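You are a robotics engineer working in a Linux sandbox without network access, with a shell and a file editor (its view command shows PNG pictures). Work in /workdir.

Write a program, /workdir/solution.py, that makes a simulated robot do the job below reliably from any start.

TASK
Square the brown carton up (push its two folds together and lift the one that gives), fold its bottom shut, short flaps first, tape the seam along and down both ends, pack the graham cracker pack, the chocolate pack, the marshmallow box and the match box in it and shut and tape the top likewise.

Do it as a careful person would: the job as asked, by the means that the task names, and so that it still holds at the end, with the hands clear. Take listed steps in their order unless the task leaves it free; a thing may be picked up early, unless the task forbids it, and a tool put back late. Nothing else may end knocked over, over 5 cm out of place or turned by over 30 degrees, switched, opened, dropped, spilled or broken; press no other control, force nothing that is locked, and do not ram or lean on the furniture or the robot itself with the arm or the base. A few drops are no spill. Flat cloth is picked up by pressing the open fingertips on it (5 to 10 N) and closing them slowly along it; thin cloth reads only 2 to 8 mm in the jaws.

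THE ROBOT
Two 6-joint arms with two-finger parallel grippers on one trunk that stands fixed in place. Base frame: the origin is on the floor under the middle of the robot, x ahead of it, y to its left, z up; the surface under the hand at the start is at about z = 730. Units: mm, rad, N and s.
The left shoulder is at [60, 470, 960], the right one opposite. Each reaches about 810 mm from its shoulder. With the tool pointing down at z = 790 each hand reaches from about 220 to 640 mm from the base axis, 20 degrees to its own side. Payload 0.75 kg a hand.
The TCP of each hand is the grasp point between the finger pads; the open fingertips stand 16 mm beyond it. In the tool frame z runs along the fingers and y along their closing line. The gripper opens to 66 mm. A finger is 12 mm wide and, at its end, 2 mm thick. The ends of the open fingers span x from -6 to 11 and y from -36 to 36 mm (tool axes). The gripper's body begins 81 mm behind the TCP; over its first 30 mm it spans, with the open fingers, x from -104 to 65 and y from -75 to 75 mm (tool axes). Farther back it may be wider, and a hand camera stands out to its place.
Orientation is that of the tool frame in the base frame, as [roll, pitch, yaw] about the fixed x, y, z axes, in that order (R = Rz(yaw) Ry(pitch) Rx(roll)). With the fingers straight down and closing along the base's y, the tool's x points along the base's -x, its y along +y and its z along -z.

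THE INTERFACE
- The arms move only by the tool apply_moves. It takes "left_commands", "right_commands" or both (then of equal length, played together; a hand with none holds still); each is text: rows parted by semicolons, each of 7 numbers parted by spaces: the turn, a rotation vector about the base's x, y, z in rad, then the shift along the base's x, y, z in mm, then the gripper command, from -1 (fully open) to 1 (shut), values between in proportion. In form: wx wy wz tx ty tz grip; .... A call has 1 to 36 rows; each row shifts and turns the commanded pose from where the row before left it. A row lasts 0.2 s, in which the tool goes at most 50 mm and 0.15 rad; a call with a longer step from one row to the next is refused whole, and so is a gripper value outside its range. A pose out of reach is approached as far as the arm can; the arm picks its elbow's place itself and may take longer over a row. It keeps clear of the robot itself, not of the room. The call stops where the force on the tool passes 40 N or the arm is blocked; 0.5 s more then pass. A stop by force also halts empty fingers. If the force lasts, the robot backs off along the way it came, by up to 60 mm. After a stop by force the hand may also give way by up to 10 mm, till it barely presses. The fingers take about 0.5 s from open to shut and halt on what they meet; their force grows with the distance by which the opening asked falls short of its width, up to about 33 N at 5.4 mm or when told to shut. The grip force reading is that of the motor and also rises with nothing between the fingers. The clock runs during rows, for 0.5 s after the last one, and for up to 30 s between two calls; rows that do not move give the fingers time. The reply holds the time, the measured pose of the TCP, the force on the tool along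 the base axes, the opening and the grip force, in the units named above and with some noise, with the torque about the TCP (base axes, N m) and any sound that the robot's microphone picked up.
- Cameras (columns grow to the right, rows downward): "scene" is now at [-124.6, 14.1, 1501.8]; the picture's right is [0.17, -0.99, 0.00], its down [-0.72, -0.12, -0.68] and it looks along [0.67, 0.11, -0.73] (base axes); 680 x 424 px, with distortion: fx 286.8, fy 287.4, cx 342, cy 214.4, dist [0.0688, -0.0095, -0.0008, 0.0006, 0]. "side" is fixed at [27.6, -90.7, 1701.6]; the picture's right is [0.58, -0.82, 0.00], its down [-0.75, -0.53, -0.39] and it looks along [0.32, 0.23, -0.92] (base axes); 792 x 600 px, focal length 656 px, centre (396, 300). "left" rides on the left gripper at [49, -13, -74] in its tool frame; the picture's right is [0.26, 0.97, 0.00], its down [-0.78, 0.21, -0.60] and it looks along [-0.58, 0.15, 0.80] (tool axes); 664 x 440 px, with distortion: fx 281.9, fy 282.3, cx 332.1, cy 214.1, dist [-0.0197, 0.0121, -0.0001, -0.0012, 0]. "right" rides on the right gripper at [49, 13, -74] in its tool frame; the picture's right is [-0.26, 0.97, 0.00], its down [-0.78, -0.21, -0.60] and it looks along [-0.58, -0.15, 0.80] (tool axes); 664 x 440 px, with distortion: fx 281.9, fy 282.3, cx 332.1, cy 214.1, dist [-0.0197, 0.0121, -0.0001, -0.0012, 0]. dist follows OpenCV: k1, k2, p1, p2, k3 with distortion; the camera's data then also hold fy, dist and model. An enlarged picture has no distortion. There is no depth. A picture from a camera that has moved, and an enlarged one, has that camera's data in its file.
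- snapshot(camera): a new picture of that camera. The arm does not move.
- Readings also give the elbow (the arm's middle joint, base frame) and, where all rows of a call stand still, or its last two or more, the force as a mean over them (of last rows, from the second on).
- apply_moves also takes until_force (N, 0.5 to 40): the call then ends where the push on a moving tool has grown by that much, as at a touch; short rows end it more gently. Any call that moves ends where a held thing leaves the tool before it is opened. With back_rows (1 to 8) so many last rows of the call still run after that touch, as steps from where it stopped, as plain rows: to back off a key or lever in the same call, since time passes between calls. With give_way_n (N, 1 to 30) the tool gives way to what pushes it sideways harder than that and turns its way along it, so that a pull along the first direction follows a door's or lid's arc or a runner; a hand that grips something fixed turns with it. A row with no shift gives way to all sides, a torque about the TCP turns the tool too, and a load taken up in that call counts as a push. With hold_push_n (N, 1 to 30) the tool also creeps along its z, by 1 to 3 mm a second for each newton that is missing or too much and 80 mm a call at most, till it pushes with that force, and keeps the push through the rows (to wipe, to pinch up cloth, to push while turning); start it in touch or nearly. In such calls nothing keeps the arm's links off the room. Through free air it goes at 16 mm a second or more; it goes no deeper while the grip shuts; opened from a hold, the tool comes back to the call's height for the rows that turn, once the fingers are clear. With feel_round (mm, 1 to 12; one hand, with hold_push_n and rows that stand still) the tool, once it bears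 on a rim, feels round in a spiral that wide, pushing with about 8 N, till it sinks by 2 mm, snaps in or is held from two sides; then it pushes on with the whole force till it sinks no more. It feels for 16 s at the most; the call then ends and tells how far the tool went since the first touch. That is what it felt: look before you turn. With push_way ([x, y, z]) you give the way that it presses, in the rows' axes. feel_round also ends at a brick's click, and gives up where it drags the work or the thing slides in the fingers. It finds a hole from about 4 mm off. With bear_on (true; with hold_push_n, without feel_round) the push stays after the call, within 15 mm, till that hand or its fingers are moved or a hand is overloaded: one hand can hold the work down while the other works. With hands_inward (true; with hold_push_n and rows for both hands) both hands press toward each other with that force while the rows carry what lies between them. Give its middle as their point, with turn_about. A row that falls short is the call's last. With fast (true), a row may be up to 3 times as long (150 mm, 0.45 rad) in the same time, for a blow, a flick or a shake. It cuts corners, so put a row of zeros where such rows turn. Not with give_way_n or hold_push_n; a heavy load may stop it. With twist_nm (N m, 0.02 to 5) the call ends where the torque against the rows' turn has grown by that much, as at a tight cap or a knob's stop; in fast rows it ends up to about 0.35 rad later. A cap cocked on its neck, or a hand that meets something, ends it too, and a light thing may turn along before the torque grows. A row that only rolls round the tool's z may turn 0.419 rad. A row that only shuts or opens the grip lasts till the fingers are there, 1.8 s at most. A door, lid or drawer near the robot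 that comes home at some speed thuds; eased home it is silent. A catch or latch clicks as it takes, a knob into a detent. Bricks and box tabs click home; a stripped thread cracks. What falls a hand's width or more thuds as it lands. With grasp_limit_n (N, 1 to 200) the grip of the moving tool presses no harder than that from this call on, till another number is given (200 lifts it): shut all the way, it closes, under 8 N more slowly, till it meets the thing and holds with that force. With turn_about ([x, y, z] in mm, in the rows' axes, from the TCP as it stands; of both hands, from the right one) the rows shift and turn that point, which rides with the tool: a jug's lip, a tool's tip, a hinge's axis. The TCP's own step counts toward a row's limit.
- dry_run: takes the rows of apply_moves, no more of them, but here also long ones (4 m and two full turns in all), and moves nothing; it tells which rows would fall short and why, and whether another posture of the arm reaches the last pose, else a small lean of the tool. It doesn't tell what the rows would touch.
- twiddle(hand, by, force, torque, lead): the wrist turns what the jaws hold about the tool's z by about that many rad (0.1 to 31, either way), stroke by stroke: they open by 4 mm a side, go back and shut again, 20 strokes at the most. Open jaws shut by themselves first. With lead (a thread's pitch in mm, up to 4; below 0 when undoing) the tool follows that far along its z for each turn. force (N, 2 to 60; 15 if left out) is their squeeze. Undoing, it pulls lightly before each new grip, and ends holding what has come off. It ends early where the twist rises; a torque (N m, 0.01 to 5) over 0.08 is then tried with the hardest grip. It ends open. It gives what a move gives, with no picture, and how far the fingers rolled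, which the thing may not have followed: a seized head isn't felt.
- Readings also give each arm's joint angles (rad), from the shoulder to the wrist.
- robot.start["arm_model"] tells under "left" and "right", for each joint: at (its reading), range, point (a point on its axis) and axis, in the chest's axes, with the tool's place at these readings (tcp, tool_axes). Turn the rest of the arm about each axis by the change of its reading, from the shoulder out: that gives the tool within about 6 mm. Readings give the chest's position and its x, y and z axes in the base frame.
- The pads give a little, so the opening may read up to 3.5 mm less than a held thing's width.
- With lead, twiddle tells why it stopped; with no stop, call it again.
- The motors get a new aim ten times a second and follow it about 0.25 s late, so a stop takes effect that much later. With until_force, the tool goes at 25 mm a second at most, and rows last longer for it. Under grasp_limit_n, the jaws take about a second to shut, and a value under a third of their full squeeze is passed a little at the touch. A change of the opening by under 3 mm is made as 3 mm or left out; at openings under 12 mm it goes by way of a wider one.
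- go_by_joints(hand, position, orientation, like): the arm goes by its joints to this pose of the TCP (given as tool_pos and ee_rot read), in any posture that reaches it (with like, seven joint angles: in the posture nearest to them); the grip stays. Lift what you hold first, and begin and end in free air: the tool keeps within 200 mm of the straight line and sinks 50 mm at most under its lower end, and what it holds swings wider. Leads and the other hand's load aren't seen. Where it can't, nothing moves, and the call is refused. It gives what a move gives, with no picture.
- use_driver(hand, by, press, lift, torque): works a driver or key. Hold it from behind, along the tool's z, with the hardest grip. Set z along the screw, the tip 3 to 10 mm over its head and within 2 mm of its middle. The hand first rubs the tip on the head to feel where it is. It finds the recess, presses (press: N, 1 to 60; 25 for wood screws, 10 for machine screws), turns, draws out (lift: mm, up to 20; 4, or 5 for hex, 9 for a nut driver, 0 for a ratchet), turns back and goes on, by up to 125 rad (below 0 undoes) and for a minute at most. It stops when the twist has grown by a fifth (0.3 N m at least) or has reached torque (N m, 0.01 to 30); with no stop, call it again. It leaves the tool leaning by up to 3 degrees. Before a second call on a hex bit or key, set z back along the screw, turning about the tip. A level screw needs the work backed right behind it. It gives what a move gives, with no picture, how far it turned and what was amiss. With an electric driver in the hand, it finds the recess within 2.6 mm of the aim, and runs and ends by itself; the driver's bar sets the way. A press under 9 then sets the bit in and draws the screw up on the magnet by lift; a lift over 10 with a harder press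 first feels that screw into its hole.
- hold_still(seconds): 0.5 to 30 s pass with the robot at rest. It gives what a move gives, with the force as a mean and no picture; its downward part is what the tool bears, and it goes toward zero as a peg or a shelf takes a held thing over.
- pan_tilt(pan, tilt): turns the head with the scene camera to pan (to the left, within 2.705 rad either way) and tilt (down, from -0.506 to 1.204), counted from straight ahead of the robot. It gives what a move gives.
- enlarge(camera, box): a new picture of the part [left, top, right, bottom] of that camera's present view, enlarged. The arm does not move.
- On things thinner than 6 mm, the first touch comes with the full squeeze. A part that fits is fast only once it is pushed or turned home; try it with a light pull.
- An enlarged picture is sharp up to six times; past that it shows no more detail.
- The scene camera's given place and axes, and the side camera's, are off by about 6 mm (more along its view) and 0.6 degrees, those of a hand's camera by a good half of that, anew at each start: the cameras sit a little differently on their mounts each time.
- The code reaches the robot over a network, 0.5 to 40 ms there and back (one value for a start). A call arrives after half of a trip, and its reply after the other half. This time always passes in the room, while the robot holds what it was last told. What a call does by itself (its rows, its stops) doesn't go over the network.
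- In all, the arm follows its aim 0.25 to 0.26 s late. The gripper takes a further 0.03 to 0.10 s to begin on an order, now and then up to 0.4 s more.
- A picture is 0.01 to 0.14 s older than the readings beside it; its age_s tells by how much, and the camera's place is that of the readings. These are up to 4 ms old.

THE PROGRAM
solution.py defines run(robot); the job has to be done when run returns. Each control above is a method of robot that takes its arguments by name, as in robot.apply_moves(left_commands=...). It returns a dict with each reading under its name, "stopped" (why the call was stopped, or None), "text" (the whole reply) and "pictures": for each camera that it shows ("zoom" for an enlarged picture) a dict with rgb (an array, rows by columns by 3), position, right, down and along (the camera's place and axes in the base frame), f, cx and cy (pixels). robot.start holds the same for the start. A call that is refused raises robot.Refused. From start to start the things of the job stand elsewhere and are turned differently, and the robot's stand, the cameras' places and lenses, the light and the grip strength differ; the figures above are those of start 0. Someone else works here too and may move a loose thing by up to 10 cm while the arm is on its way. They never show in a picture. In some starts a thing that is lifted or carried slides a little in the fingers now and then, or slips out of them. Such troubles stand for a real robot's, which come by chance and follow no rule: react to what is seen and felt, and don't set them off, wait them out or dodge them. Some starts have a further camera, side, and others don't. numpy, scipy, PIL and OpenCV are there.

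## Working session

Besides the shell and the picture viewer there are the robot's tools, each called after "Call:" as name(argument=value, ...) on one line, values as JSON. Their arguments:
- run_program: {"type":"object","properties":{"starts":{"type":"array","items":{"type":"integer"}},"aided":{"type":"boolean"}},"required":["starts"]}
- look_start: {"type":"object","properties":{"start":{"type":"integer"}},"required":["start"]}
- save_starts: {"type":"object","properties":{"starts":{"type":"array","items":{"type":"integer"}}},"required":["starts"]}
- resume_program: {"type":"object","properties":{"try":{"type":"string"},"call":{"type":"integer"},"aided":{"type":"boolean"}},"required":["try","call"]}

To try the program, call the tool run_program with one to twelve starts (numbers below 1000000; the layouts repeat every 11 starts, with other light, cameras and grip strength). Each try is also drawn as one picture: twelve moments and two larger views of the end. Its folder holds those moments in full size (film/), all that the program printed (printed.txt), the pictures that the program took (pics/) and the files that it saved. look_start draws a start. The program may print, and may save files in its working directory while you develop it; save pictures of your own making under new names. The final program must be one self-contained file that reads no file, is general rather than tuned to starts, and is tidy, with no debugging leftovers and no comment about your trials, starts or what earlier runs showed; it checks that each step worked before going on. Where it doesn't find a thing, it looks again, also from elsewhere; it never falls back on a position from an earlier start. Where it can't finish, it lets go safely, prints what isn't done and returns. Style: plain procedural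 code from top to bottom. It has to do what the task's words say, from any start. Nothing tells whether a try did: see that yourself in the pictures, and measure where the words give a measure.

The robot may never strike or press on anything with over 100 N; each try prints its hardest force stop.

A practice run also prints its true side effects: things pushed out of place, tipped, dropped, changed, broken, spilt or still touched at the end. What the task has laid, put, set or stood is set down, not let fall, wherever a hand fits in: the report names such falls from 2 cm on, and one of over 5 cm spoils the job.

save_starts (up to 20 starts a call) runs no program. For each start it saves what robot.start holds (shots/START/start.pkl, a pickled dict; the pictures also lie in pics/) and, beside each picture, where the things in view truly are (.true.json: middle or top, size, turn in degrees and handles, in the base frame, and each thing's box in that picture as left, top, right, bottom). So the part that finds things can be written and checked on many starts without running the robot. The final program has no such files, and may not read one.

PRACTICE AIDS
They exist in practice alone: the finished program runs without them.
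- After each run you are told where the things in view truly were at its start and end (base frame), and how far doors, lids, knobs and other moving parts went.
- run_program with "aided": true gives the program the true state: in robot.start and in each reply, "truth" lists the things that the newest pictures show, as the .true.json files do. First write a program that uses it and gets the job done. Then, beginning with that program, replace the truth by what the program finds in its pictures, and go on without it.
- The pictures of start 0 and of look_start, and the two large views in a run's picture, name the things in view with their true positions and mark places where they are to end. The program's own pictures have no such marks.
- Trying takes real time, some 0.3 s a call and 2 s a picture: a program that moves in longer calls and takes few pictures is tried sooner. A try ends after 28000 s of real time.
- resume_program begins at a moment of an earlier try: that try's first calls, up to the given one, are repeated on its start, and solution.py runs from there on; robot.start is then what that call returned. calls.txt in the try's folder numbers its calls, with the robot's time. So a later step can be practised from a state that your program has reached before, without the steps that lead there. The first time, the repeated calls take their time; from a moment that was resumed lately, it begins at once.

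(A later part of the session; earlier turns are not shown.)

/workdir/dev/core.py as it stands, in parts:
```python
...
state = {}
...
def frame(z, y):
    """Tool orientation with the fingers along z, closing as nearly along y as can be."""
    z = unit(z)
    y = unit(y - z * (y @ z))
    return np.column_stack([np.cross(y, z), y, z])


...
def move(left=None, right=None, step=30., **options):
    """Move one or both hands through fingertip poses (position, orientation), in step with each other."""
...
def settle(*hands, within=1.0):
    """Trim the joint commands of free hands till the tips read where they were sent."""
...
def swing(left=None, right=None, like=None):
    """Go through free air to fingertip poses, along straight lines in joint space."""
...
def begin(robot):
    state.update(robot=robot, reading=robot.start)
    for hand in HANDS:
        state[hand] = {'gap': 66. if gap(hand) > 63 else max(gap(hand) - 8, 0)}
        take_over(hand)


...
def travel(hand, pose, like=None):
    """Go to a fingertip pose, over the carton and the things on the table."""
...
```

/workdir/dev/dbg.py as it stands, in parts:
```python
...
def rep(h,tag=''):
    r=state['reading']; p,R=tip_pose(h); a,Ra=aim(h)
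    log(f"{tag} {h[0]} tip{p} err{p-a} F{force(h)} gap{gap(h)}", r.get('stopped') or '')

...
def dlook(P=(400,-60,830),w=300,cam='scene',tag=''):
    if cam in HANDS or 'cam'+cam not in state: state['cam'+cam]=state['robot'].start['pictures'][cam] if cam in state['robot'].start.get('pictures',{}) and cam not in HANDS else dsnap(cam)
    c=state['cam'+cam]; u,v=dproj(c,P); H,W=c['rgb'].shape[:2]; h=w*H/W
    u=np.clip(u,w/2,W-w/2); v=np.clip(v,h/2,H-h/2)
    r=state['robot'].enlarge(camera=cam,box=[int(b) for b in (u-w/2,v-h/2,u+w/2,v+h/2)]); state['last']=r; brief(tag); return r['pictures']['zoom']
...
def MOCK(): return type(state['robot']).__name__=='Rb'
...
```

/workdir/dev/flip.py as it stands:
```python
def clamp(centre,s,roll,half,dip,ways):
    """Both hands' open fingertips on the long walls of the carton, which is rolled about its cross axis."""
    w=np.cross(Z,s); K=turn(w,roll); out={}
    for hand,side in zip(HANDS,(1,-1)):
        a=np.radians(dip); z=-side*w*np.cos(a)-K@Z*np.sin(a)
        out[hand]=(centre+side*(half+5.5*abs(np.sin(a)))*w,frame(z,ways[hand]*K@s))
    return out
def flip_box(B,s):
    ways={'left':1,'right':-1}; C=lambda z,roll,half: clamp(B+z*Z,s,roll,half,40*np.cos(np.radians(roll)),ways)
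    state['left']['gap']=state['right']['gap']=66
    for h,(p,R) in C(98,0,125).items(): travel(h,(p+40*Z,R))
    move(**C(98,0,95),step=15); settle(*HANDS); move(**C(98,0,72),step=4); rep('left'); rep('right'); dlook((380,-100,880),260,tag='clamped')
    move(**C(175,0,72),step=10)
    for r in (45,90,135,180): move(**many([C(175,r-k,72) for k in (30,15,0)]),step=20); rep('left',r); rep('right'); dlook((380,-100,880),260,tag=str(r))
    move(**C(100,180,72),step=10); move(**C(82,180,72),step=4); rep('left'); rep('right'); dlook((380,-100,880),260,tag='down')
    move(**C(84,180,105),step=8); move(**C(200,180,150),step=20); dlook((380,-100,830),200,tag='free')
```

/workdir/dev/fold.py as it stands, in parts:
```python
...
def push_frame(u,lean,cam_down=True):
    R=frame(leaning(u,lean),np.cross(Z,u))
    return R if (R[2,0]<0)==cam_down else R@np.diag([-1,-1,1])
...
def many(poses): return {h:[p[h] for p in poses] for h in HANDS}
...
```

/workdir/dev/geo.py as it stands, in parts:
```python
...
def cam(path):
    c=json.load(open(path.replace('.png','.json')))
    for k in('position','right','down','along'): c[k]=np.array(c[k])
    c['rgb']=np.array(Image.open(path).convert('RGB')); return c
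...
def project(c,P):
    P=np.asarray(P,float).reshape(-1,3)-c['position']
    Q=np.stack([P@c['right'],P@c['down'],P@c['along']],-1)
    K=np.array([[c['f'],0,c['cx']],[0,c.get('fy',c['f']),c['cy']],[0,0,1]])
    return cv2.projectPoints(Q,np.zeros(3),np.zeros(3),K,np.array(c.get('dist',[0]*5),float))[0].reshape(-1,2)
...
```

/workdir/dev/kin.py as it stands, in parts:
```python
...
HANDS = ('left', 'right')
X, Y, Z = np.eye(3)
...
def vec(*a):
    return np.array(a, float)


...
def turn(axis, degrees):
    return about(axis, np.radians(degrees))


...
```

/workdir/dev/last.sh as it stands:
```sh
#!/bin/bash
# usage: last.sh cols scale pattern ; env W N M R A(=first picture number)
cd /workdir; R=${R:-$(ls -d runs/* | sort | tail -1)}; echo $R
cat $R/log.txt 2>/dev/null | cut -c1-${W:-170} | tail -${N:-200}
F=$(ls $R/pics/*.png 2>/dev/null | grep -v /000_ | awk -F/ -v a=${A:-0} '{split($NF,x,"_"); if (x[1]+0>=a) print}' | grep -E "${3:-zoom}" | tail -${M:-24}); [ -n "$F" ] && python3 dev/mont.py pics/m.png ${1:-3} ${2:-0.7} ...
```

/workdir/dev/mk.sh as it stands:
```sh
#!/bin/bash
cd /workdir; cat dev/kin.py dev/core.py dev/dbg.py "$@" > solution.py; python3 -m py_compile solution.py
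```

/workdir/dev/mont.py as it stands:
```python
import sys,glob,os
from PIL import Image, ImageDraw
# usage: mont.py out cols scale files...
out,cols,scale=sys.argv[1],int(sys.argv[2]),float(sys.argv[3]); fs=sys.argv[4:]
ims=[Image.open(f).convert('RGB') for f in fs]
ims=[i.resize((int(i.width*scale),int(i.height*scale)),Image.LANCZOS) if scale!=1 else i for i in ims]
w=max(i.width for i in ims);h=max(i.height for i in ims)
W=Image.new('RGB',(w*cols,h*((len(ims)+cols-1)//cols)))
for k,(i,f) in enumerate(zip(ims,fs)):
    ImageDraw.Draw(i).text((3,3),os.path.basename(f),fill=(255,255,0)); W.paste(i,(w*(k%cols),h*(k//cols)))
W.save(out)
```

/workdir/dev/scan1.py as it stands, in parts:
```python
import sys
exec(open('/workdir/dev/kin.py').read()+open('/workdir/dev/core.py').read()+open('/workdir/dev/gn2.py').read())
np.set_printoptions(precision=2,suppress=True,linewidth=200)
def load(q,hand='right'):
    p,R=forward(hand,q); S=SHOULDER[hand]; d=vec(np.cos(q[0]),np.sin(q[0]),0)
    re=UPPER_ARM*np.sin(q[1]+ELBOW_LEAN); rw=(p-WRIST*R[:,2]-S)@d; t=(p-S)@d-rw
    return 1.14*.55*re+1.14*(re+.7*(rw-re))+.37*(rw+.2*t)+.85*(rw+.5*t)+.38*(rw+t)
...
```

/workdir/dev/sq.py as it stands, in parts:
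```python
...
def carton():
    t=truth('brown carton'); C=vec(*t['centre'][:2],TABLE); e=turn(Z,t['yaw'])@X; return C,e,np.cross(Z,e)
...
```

```bash
cd /workdir; A=325 W=150 dev/last.sh 3 0.7
```

```text
runs/064_start10
inhand (gun axes) roller off [  6.4 -18.2 -20.2] turn [ 1.2  4.8 -4.8]
gun [ 321.7 -213.9  961.8] [[ 0.3  0.9 -0.2]
 [ 0.  -0.2 -1. ]
 [-1.   0.3 -0.1]]
   T sideon C[376, -38, 861] yaw168 tilt90 gun[331, -228, 1112] yaw7 tilt95 fbf=90 rbf=90 bbf=90 lbf=90 lw=91
 r tip[ 460.1 -512.2  743.6] err[-0.2 -2.7 -1.4] F[-3.4  1.5  1.3] gap21.9 
   T gun down C[376, -38, 861] yaw168 tilt90 gun[475, -433, 759] yaw58 tilt0 btf=2 fbf=90 bbf=90 lw=91 rbf=90 lbf=90
 l tip[391.2 -34.8 824. ] err[14.5 11.8 -4. ] F[-1.3 18.6  1.1] gap65.6 
 r tip[ 347.6 -204.1  822.9] err[ 2.3 -9.7 -5.1] F[ -7.3 -16.6   1.7] gap64.0 
   T clamped C[376, -42, 861] yaw167 tilt90 bbf=90 fbf=90 lbf=90 rbf=90 lw=91
45 l tip[391.8 -34.5 900.4] err[15.2 13.  -4.6] F[-0.2 15.   1.7] gap65.6 
 r tip[ 347.5 -200.7  900.8] err[ 2.  -7.2 -4.2] F[ -5.  -13.1   2. ] gap64.3 
   T 45 C[373, -39, 861] yaw171 tilt90 bbf=90 fbf=90 rbf=90 lbf=90 lw=91
   ASTRAY left [410.2 -25.8 898.4] [34.3 24.3 -6.6]
90 l tip[410.2 -25.8 898.4] err[34.3 24.3 -6.6] F[11.5 18.2 -4.5] gap65.6 
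 r tip[ 354.2 -199.9  906. ] err[ 8.1 -9.   1. ] F[ -0.8 -21.4   3.7] gap64.8 
   T 90 C[364, -32, 861] yaw169 tilt90 bbf=90 fbf=90 lbf=90 rbf=90 lw=91
   ASTRAY left [415.9 -20.6 896.8] [39.4 27.  -8.2]
135 l tip[415.9 -20.6 896.8] err[39.4 27.  -8.2] F[ 8.8 20.6 -4.1] gap65.3 
 r tip[ 346.3 -200.3  898.1] err[ 0.9 -6.8 -6.9] F[ -8.6 -20.2  -2.9] gap65.9 
   T 135 C[357, -31, 861] yaw161 tilt90 bbf=90 fbf=90 lbf=90 lw=91 rbf=90
   ASTRAY left [401.4 -25.9 896.3] [24.7 20.7 -8.7]
180 l tip[401.4 -25.9 896.3] err[24.7 20.7 -8.7] F[ 0.2 23.  -0.6] gap65.3 
 r tip[ 352.6 -198.1  917.4] err[ 7.3 -3.8 12.4] F[-11.2 -20.8  17.3] gap65.9 
   T 180 C[361, -29, 865] yaw162 tilt90 bbf=90 fbf=90 lbf=90 ftf=4 lw=91 rbf=90
   STOP stopped in row 3 (right hand): the force on the tool passed its limit at 44 N (the readings are from after the stop); the commanded pose is no
   STOP stopped in row 11 (right hand): the force on the tool passed its limit at 40 N (the readings are from after the stop); the commanded pose is n
 l tip[406.6 -14.1 845. ] err[-0.1  0.1 -0.2] F[-1.4  0.1  0.9] gap65.6 
 r tip[ 357.  -188.4  915.8] err[ 0. -0.  0.] F[-0.5 -2.3  5.6] gap65.9 
   T down C[362, -19, 861] yaw163 tilt90 bbf=90 ftf=7 fbf=90 lbf=90 lw=91 rbf=90 btf=-6
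   STOP stopped in row 9 (right hand): the force on the tool passed its limit at 41 N (the readings are from after the stop); the commanded pose is no
   T free C[361, -21, 861] yaw163 tilt90 fbf=90 bbf=90 lbf=90 rbf=90 lw=91
```

View /workdir/pics/m.png

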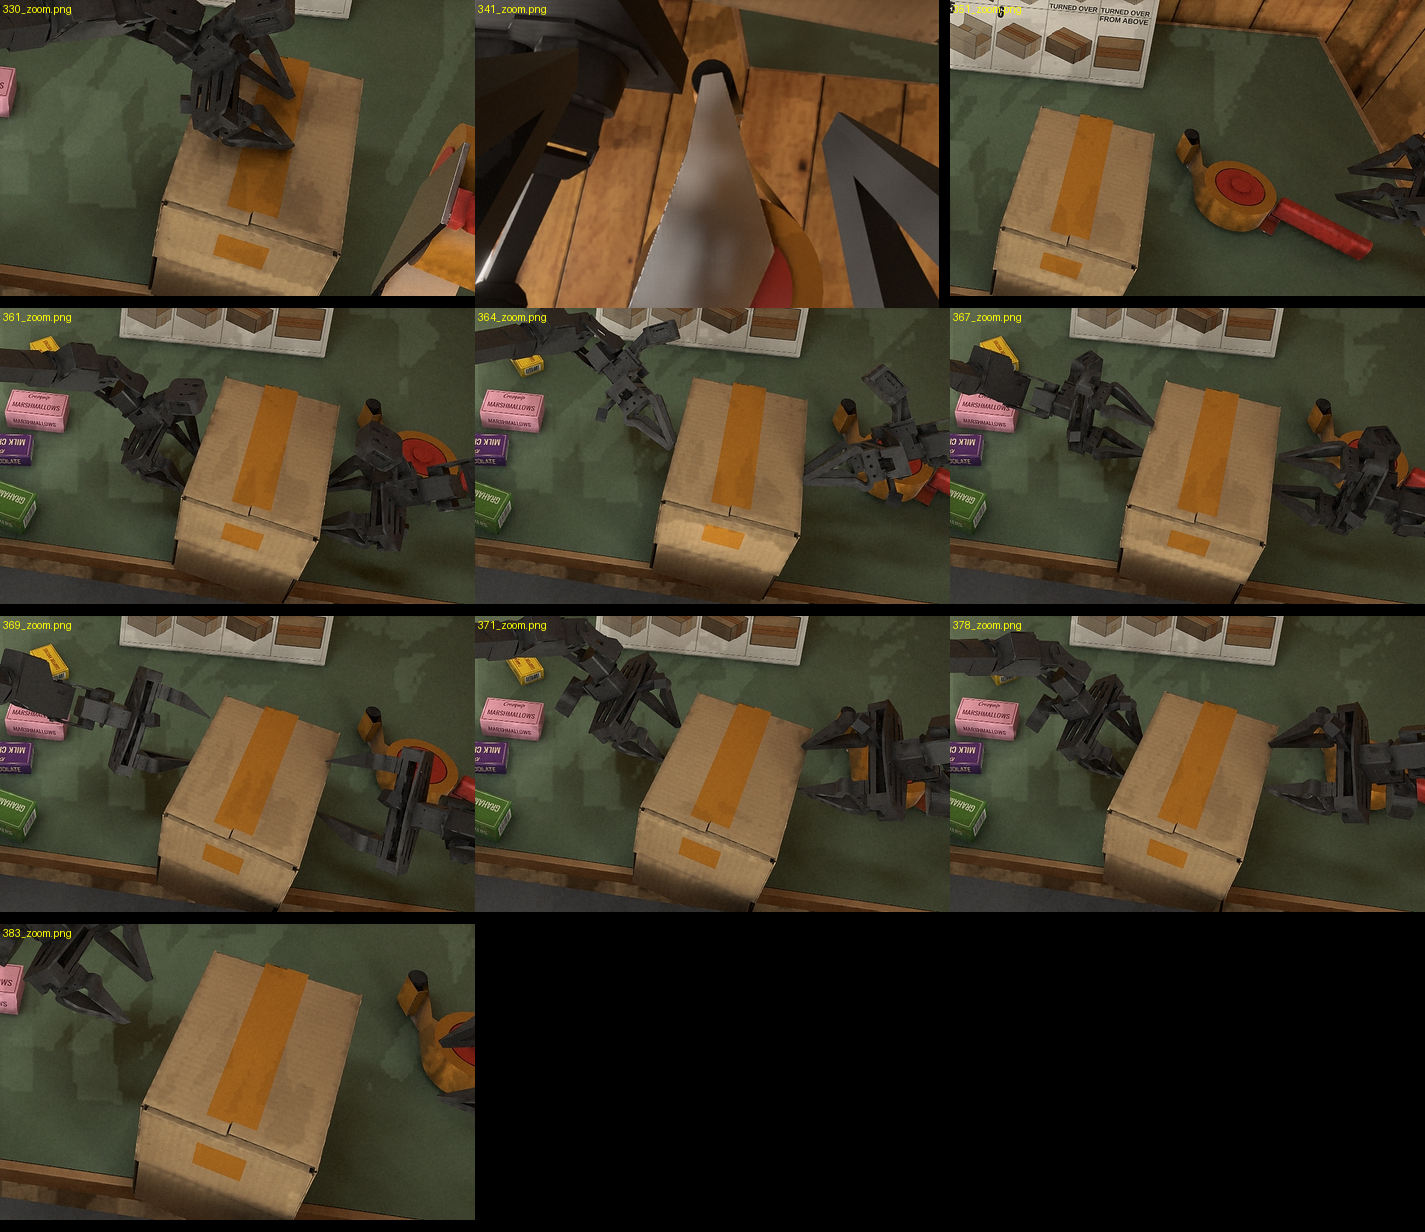

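```bash
cd /workdir; sed -n 300,316p runs/064_start10/calls.txt | tr '\n' ';'; grep -c . runs/064_start10/calls.txt; python3 dev/mont.py pics/m2.png 1 1 runs/064_start10/pics/341_zoom.png;  python3 - <<'E'
import sys,pickle; sys.path.insert(0,'/workdir/dev')
from geo import *
c=cam('/workdir/runs/064_start10/pics/341_zoom.png'); ro,G=pickle.load(open('/workdir/runs/064_start10/gun.pkl','rb'))
s=3; X,Y=np.meshgrid(np.arange(-220,40,1/s),-np.arange(-130,40,1/s))
P=ro+X[...,None]*G[:,0]+Y[...,None]*G[:,1]-28*G[:,2]
uv=project(c,P).reshape(X.shape+(2,)).astype(np.float32); im=cv2.remap(c['rgb'],uv[...,0],uv[...,1],cv2.INTER_LINEAR)
for x in range(-220,40,20): u=int((x+220)*s); im[:,u]=im[:,u]*.6+90; cv2.putText(im,str(x),(u+2,10),0,.35,(255,255,0))
for y in range(-20,130,20): v=int((130-y)*s); im[v]=im[v]*.6+90; cv2.putText(im,str(y),(2,v-2),0,.35,(255,255,0))
Image.fromarray(im).save('/workdir/pics/m.png')
E
```

```text
300 454.5 s apply_moves;301 454.5 s snapshot;302 454.5 s enlarge;303 459.1 s apply_moves;304 465.6 s apply_moves;305 467.1 s apply_moves;306 467.8 s apply_moves;307 468.5 s apply_moves;308 469.2 s apply_moves;309 470.1 s apply_moves;310 470.9 s apply_moves;311 472.6 s apply_moves;312 472.6 s enlarge;313 474.9 s apply_moves;314 478.4 s apply_moves;315 478.4 s enlarge;316 482.4 s apply_moves;333
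```

View /workdir/pics/m.png

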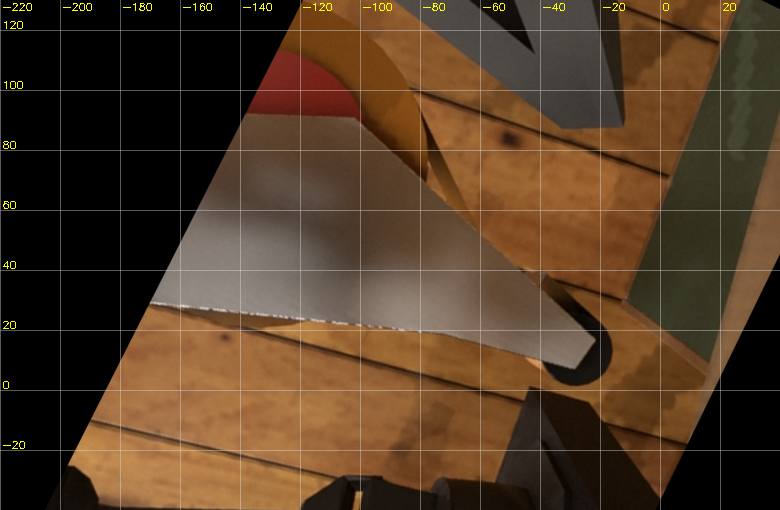

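```bash
cd /workdir; cat > dev/e34.py <<'E'
def run(robot):
    begin(robot); B=vec(361,-120.5,730); s=turn(Z,-12)@X
    ways={'left':1,'right':-1}; C=lambda z,roll,half: clamp(B+z*Z,s,roll,half,40*np.cos(np.radians(roll)),ways)
    if MOCK(): swing(**C(98,0,95))
    move(**C(98,0,72),step=4); rep('left'); rep('right')
    for z in (104,110,120,135,155,175):
        move(**C(z,0,72),step=4); rep('left',z); rep('right'); dlook((380,-100,880),260,tag=str(z))
E
dev/mk.sh dev/fold.py dev/gn2.py dev/flip.py dev/e34.py; python3 -W ignore dev/mock.py 10
```

```text
mock ok 8 calls 15.2 s
```

Call:
resume_program(try="064_start10", call=310, aided=true)

```text
start 10: the program ran to its end; ended at 482 s after 16 calls; force stops 0; side effects: campfire box is still touched; campfire box back is still touched; campfire box front top is still touched; campfire box does not stay where it was left; picture: runs/065_start10/film.png
truly, at the start (base frame, mm): brown carton middle [460.0, 10.0, 732.0], turned -90.0 degrees; graham cracker pack middle [320.0, 268.0, 750.0], turned 77.0 degrees; brown carton inside top [415.0, 10.0, 813.0], turned -90.0 degrees; chocolate pack middle [426.0, 298.0, 743.0], turned 97.0 degrees; marshmallow box middle [516.0, 245.0, 751.0], turned -89.0 degrees; match box middle [670.0, 260.0, 743.0], turned 36.0 degrees; brown carton front bottom flap middle [369.0, 10.0, 732.0], turned to 0.0 degrees (shut 90.0, open 0.0); brown carton left bottom flap middle [373.0, 45.0, 738.0], turned to 0.0 degrees (shut 90.0, open 0.0); brown carton back bottom flap middle [369.0, -150.0, 741.0], turned to 0.0 degrees (shut 90.0, open 0.0); brown carton left wall middle [460.0, 45.0, 738.0], turned to 2.0 degrees (shut 90.0, open 0.0); brown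 carton back wall middle [460.0, -150.0, 741.0], turned to 178.0 degrees (shut 90.0, open 0.0); brown carton right bottom flap middle [373.0, -185.0, 735.0], turned to -0.0 degrees (shut 90.0, open 0.0); brown carton left top flap middle [547.0, 45.0, 738.0], turned to 0.0 degrees (shut 90.0, open 0.0); brown carton front top flap middle [551.0, 10.0, 732.0], turned to 0.0 degrees (shut 90.0, open 0.0); brown carton back top flap middle [551.0, -150.0, 741.0], turned to 0.0 degrees (shut 90.0, open 0.0)
truly, at the end (base frame, mm): brown carton middle [353.0, -31.0, 902.0], turned 170.0 degrees; graham cracker pack middle [320.0, 268.0, 750.0], turned 77.0 degrees; brown carton inside top [309.0, -102.0, 943.0], turned 170.0 degrees; chocolate pack middle [426.0, 298.0, 743.0], turned 97.0 degrees; marshmallow box middle [516.0, 245.0, 751.0], turned -89.0 degrees; match box middle [670.0, 260.0, 743.0], turned 36.0 degrees; brown carton back wall middle [319.0, -191.0, 914.0], turned to 88.9 degrees (shut 90.0, open 0.0); brown carton front top flap middle [404.0, -49.0, 828.0], turned to 0.9 degrees (shut 90.0, open 0.0); brown carton back top flap middle [370.0, -207.0, 841.0], turned to 1.4 degrees (shut 90.0, open 0.0); brown carton front bottom flap middle [315.0, -61.0, 945.0], turned to 90.2 degrees (shut 90.0, open 0.0); brown carton back bottom flap middle [299.0, -142.0, 952.0], turned to 90.3 degrees (shut 90.0, open 0.0); brown carton left bottom flap middle [370.0, -114.0, 991.0], turned to 90.0 degrees (shut 90.0, open 0.0); brown carton left wall middle [429.0, -128.0, 977.0], turned to 91.1 degrees (shut 90.0, open 0.0); brown carton right bottom flap middle [249.0, -90.0, 901.0], turned to 90.0 degrees (shut 90.0, open 0.0); brown carton left top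 flap middle [478.0, -144.0, 906.0], turned to 0.0 degrees (shut 90.0, open 0.0); brown carton right wall middle [243.0, -94.0, 839.0], turned to 91.1 degrees (shut 90.0, open 0.0)
truly, parts that move: brown carton front bottom flap turns from 90 (shut) to 0 (open) degrees: 0 at the start, 0 to 90.2 on the way, 90.2 at the end; brown carton left bottom flap turns from 90 (shut) to 0 (open) degrees: 0 at the start, 0 to 90.1 on the way, 90 at the end; brown carton back bottom flap turns from 90 (shut) to 0 (open) degrees: 0 at the start, 0 to 90.3 on the way, 90.3 at the end; brown carton left wall turns from 90 (shut) to 0 (open) degrees: 2 at the start, 2 to 91.1 on the way, 91.1 at the end; brown carton back wall turns from 90 (shut) to 0 (open) degrees: 178 at the start, 88.9 to 178 on the way, 88.9 at the end; brown carton right bottom flap turns from 90 (shut) to 0 (open) degrees: -0 at the start, -0 to 90.1 on the way, 90 at the end; brown carton left top flap turns from 90 (shut) to 0 (open) degrees: 0 at the start, 0 to 0 on the way, 0 at the end; brown carton front top flap turns from 90 (shut) to 0 (open) degrees: 0 at the start, 0 to 1.1 on the way, 0.9 at the end
```

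```bash
cd /workdir; M=6 W=150 dev/last.sh 3 0.6
```

```text
runs/065_start10
 l tip[391.1 -33.5 821.5] err[14.4 13.1 -6.5] F[-0.8 17.4  1.5] gap65.6 
 r tip[ 349.3 -203.1  822. ] err[ 4.  -8.8 -6. ] F[ -6.1 -16.3   3.7] gap64.0 
104 l tip[389.4 -32.7 822. ] err[ 12.7  13.9 -12. ] F[ 3.6 12.2 -5.1] gap65.6 
 r tip[ 349.4 -201.5  829.7] err[ 4.1 -7.1 -4.3] F[ -3.4 -13.3  -4.1] gap64.0 
   T 104 C[375, -37, 862] yaw167 tilt87 bbf=90 fbf=90 lbf=90 rbf=90 lw=91
110 l tip[390.  -32.8 829.1] err[ 13.3  13.8 -10.9] F[ 4.2 10.2 -5.1] gap65.6 
 r tip[ 349.8 -201.4  836.2] err[ 4.5 -7.1 -3.8] F[ -2.8 -13.1  -3.1] gap64.0 
   T 110 C[374, -36, 867] yaw167 tilt87 bbf=90 fbf=90 lbf=90 rbf=90 lw=91
120 l tip[389.7 -32.3 837.3] err[ 13.   14.3 -12.7] F[ 3.6 12.3 -5.2] gap65.6 
 r tip[ 349.9 -201.   846.9] err[ 4.6 -6.6 -3.1] F[ -4.2 -12.3  -3. ] gap64.0 
   T 120 C[371, -35, 873] yaw167 tilt87 bbf=90 fbf=90 lbf=90 rbf=90 lw=91
135 l tip[390.6 -32.8 852.8] err[ 13.9  13.8 -12.2] F[ 2.9 12.3 -5.4] gap65.6 
 r tip[ 349.2 -201.   861.3] err[ 3.9 -6.6 -3.7] F[ -3.3 -14.   -2.6] gap64.0 
   T 135 C[368, -34, 884] yaw168 tilt87 bbf=90 fbf=90 lbf=90 rbf=90 lw=91
155 l tip[390.9 -32.9 872.6] err[ 14.2  13.7 -12.4] F[ 3.5 11.8 -5.6] gap65.6 
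 r tip[ 348.4 -200.3  881.7] err[ 3.1 -5.9 -3.3] F[ -4.3 -11.5  -3.3] gap64.0 
   T 155 C[362, -32, 895] yaw169 tilt86 bbf=90 fbf=90 lbf=90 rbf=90 lw=91
175 l tip[390.8 -32.9 893.7] err[ 14.1  13.8 -11.3] F[ 3.  12.  -4.4] gap65.6 
 r tip[ 347.9 -200.4  901.7] err[ 2.6 -6.  -3.3] F[ -3.7 -11.5  -2.9] gap64.0 
   T 175 C[353, -31, 902] yaw170 tilt86 fbf=90 bbf=90 lbf=90 lw=91 rbf=90
```

View /workdir/pics/m.png

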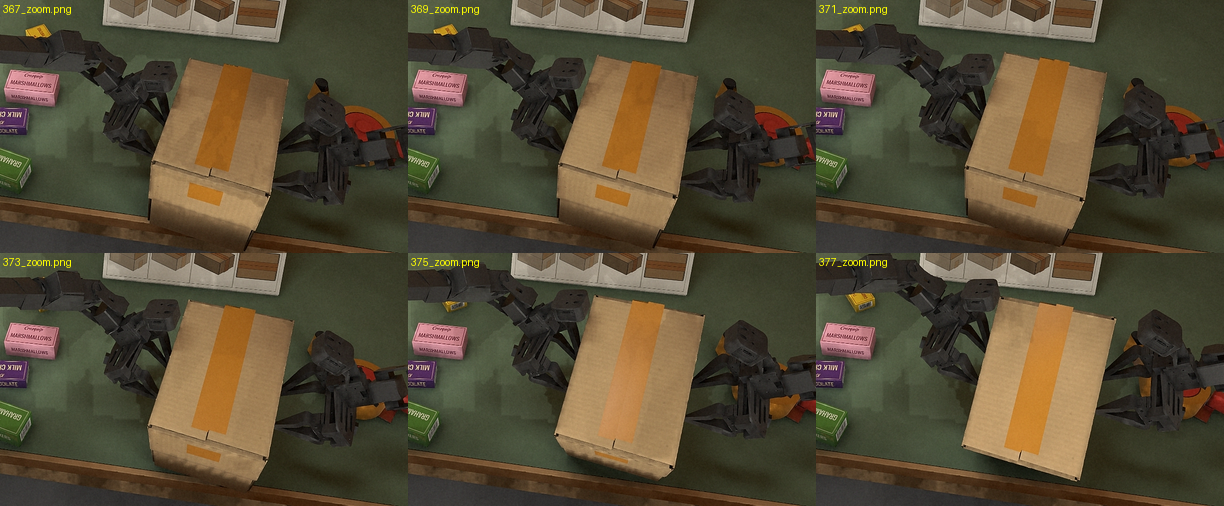

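```bash
cd /workdir; cat > dev/flip.py <<'E'
def clamp(centre,s,roll,half):
    """The right hand's open fingertips and the left hand's shut ones on the long walls of the carton."""
    w=np.cross(Z,s); K=turn(w,roll); a=np.radians(40*np.cos(np.radians(roll)))
    return {'left':(centre+(half+2)*w,push_frame(-w,65)),
            'right':(centre-(half+5.5*abs(np.sin(a)))*w,frame(w*np.cos(a)-K@Z*np.sin(a),-K@s))}
def flip_box(B,s):
    C=lambda z,roll,half: clamp(B+z*Z,s,roll,half)
    state['left']['gap']=0; state['right']['gap']=66
    for h,(p,R) in C(104,0,125).items(): travel(h,(p+40*Z,R))
    move(**C(104,0,95),step=15); settle(*HANDS); move(**C(104,0,74),step=4); rep('left'); rep('right')
    move(**C(185,0,74),step=10); dlook((380,-100,880),260,tag='lifted')
    for r in (45,90,135,180): move(**many([C(185,r-k,74) for k in (30,15,0)]),step=20); rep('left',r); rep('right'); dlook((380,-100,880),260,tag=str(r))
    move(**C(100,180,74),step=10); dlook((380,-100,880),260,tag='low'); move(**C(80,180,74),step=4); rep('left'); rep('right'); dlook((380,-100,880),260,tag='down')
    move(**C(82,180,105),step=8); move(**C(200,180,150),step=20); dlook((380,-100,830),200,tag='free')
E
cat > dev/e34.py <<'E'
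def run(robot):
    begin(robot); B=vec(361,-120.5,730); s=turn(Z,-12)@X; state['bulk']=(B,s,vec(120,86,190))
    flip_box(B,s)
E
dev/mk.sh dev/fold.py dev/gn2.py dev/flip.py dev/e34.py; python3 -W ignore dev/mock.py 10
```

```text
mock ok 13 calls 37.9 s
```

Call:
resume_program(try="064_start10", call=302, aided=true)

```text
start 10: the program ran to its end; ended at 504 s after 35 calls; force stops 3, the hardest at 46 N; side effects: none; picture: runs/066_start10/film.png
truly, at the start (base frame, mm): brown carton middle [460.0, 10.0, 732.0], turned -90.0 degrees; graham cracker pack middle [320.0, 268.0, 750.0], turned 77.0 degrees; brown carton inside top [415.0, 10.0, 813.0], turned -90.0 degrees; chocolate pack middle [426.0, 298.0, 743.0], turned 97.0 degrees; marshmallow box middle [516.0, 245.0, 751.0], turned -89.0 degrees; match box middle [670.0, 260.0, 743.0], turned 36.0 degrees; brown carton front bottom flap middle [369.0, 10.0, 732.0], turned to 0.0 degrees (shut 90.0, open 0.0); brown carton left bottom flap middle [373.0, 45.0, 738.0], turned to 0.0 degrees (shut 90.0, open 0.0); brown carton back bottom flap middle [369.0, -150.0, 741.0], turned to 0.0 degrees (shut 90.0, open 0.0); brown carton left wall middle [460.0, 45.0, 738.0], turned to 2.0 degrees (shut 90.0, open 0.0); brown carton back wall middle [460.0, -150.0, 741.0], turned to 178.0 degrees (shut 90.0, open 0.0); brown carton right bottom flap middle [373.0, -185.0, 735.0], turned to -0.0 degrees (shut 90.0, open 0.0); brown carton left top flap middle [547.0, 45.0, 738.0], turned to 0.0 degrees (shut 90.0, open 0.0); brown carton front top flap middle [551.0, 10.0, 732.0], turned to 0.0 degrees (shut 90.0, open 0.0); brown carton back top flap middle [551.0, -150.0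, 741.0], turned to 0.0 degrees (shut 90.0, open 0.0)
truly, at the end (base frame, mm): brown carton middle [374.0, -25.0, 861.0], turned 157.0 degrees; graham cracker pack middle [320.0, 268.0, 750.0], turned 77.0 degrees; brown carton inside top [342.0, -101.0, 906.0], turned 157.0 degrees; chocolate pack middle [426.0, 298.0, 743.0], turned 97.0 degrees; marshmallow box middle [516.0, 245.0, 751.0], turned -89.0 degrees; match box middle [670.0, 260.0, 743.0], turned 36.0 degrees; brown carton front bottom flap middle [358.0, -63.0, 912.0], turned to 90.2 degrees (shut 90.0, open 0.0); brown carton back wall middle [313.0, -177.0, 861.0], turned to 88.9 degrees (shut 90.0, open 0.0); brown carton back bottom flap middle [329.0, -140.0, 912.0], turned to 90.2 degrees (shut 90.0, open 0.0); brown carton right bottom flap middle [274.0, -70.0, 908.0], turned to 90.0 degrees (shut 90.0, open 0.0); brown carton front top flap middle [374.0, -26.0, 770.0], turned to 0.6 degrees (shut 90.0, open 0.0); brown carton left bottom flap middle [413.0, -132.0, 908.0], turned to 90.0 degrees (shut 90.0, open 0.0); brown carton right wall middle [236.0, -55.0, 861.0], turned to 91.1 degrees (shut 90.0, open 0.0); brown carton back top flap middle [312.0, -179.0, 770.0], turned to -2.1 degrees (shut 90.0, open 0.0); brown carton left wall middle [451.0, -147.0, 861.0], turned to 91.1 degrees (shut 90.0, open 0.0); brown carton right top flap middle [236.0, -55.0, 774.0], turned to 0.0 degrees (shut 90.0, open 0.0)
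truly, parts that move: brown carton front bottom flap turns from 90 (shut) to 0 (open) degrees: 0 at the start, 0 to 90.2 on the way, 90.2 at the end; brown carton left bottom flap turns from 90 (shut) to 0 (open) degrees: 0 at the start, 0 to 90.1 on the way, 90 at the end; brown carton back bottom flap turns from 90 (shut) to 0 (open) degrees: 0 at the start, 0 to 90.3 on the way, 90.2 at the end; brown carton left wall turns from 90 (shut) to 0 (open) degrees: 2 at the start, 2 to 91.1 on the way, 91.1 at the end; brown carton back wall turns from 90 (shut) to 0 (open) degrees: 178 at the start, 88.9 to 178 on the way, 88.9 at the end; brown carton right bottom flap turns from 90 (shut) to 0 (open) degrees: -0 at the start, -0 to 90.1 on the way, 90 at the end; brown carton left top flap turns from 90 (shut) to 0 (open) degrees: 0 at the start, 0 to 0 on the way, 0 at the end; brown carton front top flap turns from 90 (shut) to 0 (open) degrees: 0 at the start, 0 to 6.8 on the way, 0.6 at the end
```

```bash
cd /workdir; M=8 W=150 dev/last.sh 4 0.55
```

```text
runs/066_start10
 l tip[390.4 -34.7 828.3] err[13.6 11.5 -5.7] F[-1.7 18.5  2.4] gap0.0 
 r tip[ 347.2 -206.8  828.7] err[  2.3 -10.4  -5.3] F[ -7.1 -18.    2. ] gap64.0 
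   T lifted C[374, -42, 861] yaw168 tilt88 bbf=90 fbf=90 lbf=90 rbf=90 lw=91
45 l tip[386.5 -36.2 910.3] err[ 9.7 10.  -4.7] F[ 2.1 12.4 -2. ] gap0.0 
 r tip[ 350.8 -204.2  910.6] err[ 5.7 -8.8 -4.4] F[  0.4 -14.3   2.6] gap64.5 
   T 45 C[351, -43, 870] yaw-180 tilt93 bbf=90 fbf=90 rbf=90 lbf=90 lw=91
90 l tip[395.1 -31.3 916.7] err[18.3 14.9  1.7] F[ 4.7 18.8  0.9] gap0.0 
 r tip[ 354.6 -202.8  914.2] err[  9.  -10.   -0.8] F[  1.1 -19.7  -3.8] gap64.0 
   T 90 C[368, -35, 887] yaw168 tilt99 bbf=90 fbf=90 lbf=90 rbf=90 lw=91
135 l tip[396.3 -32.1 920. ] err[19.5 14.   5. ] F[ 7.3 12.1  0.5] gap0.0 
 r tip[ 343.3 -199.   906.2] err[-1.8 -3.5 -8.8] F[ -6.9 -13.8  -6.4] gap64.8 
   T 135 C[376, -36, 883] yaw155 tilt98 bbf=90 fbf=90 lbf=90 rbf=90 lw=91
180 l tip[396.2 -33.1 921.2] err[19.4 13.1  6.2] F[ 6.4 11.2 -0.8] gap0.0 
 r tip[ 348.2 -198.9  918.6] err[ 3.3 -2.5  3.6] F[ -7.7 -11.2   9.6] gap64.5 
   T 180 C[367, -37, 864] yaw157 tilt91 fbf=90 bbf=90 lbf=90 rbf=90 lw=91 btf=5
   STOP stopped in row 4 (right hand): the force on the tool passed its limit at 46 N (the readings are from after the stop); the commanded pose is no
   T low C[370, -30, 861] yaw157 tilt90 bbf=90 fbf=90 lbf=90 rbf=90 lw=91
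   STOP stopped in row 10 (right hand): the force on the tool passed its limit at 40 N (the readings are from after the stop); the commanded pose is n
 l tip[407.8 -18.3 848.7] err[-0.1  0.1 -0.2] F[ 0.4 -0.5  0.9] gap0.0 
 r tip[ 355.3 -185.6  919.3] err[ 0. -0.  0.] F[ 0.6 -1.3  4.6] gap64.0 
   T down C[375, -23, 861] yaw157 tilt90 bbf=90 ftf=2 fbf=90 lbf=90 lw=91 rbf=90 btf=-4
   STOP stopped in row 9 (right hand): the force on the tool passed its limit at 41 N (the readings are from after the stop); the commanded pose is no
   T free C[374, -25, 861] yaw157 tilt90 fbf=90 bbf=90 rbf=90 lbf=90 btf=-2 lw=91
```

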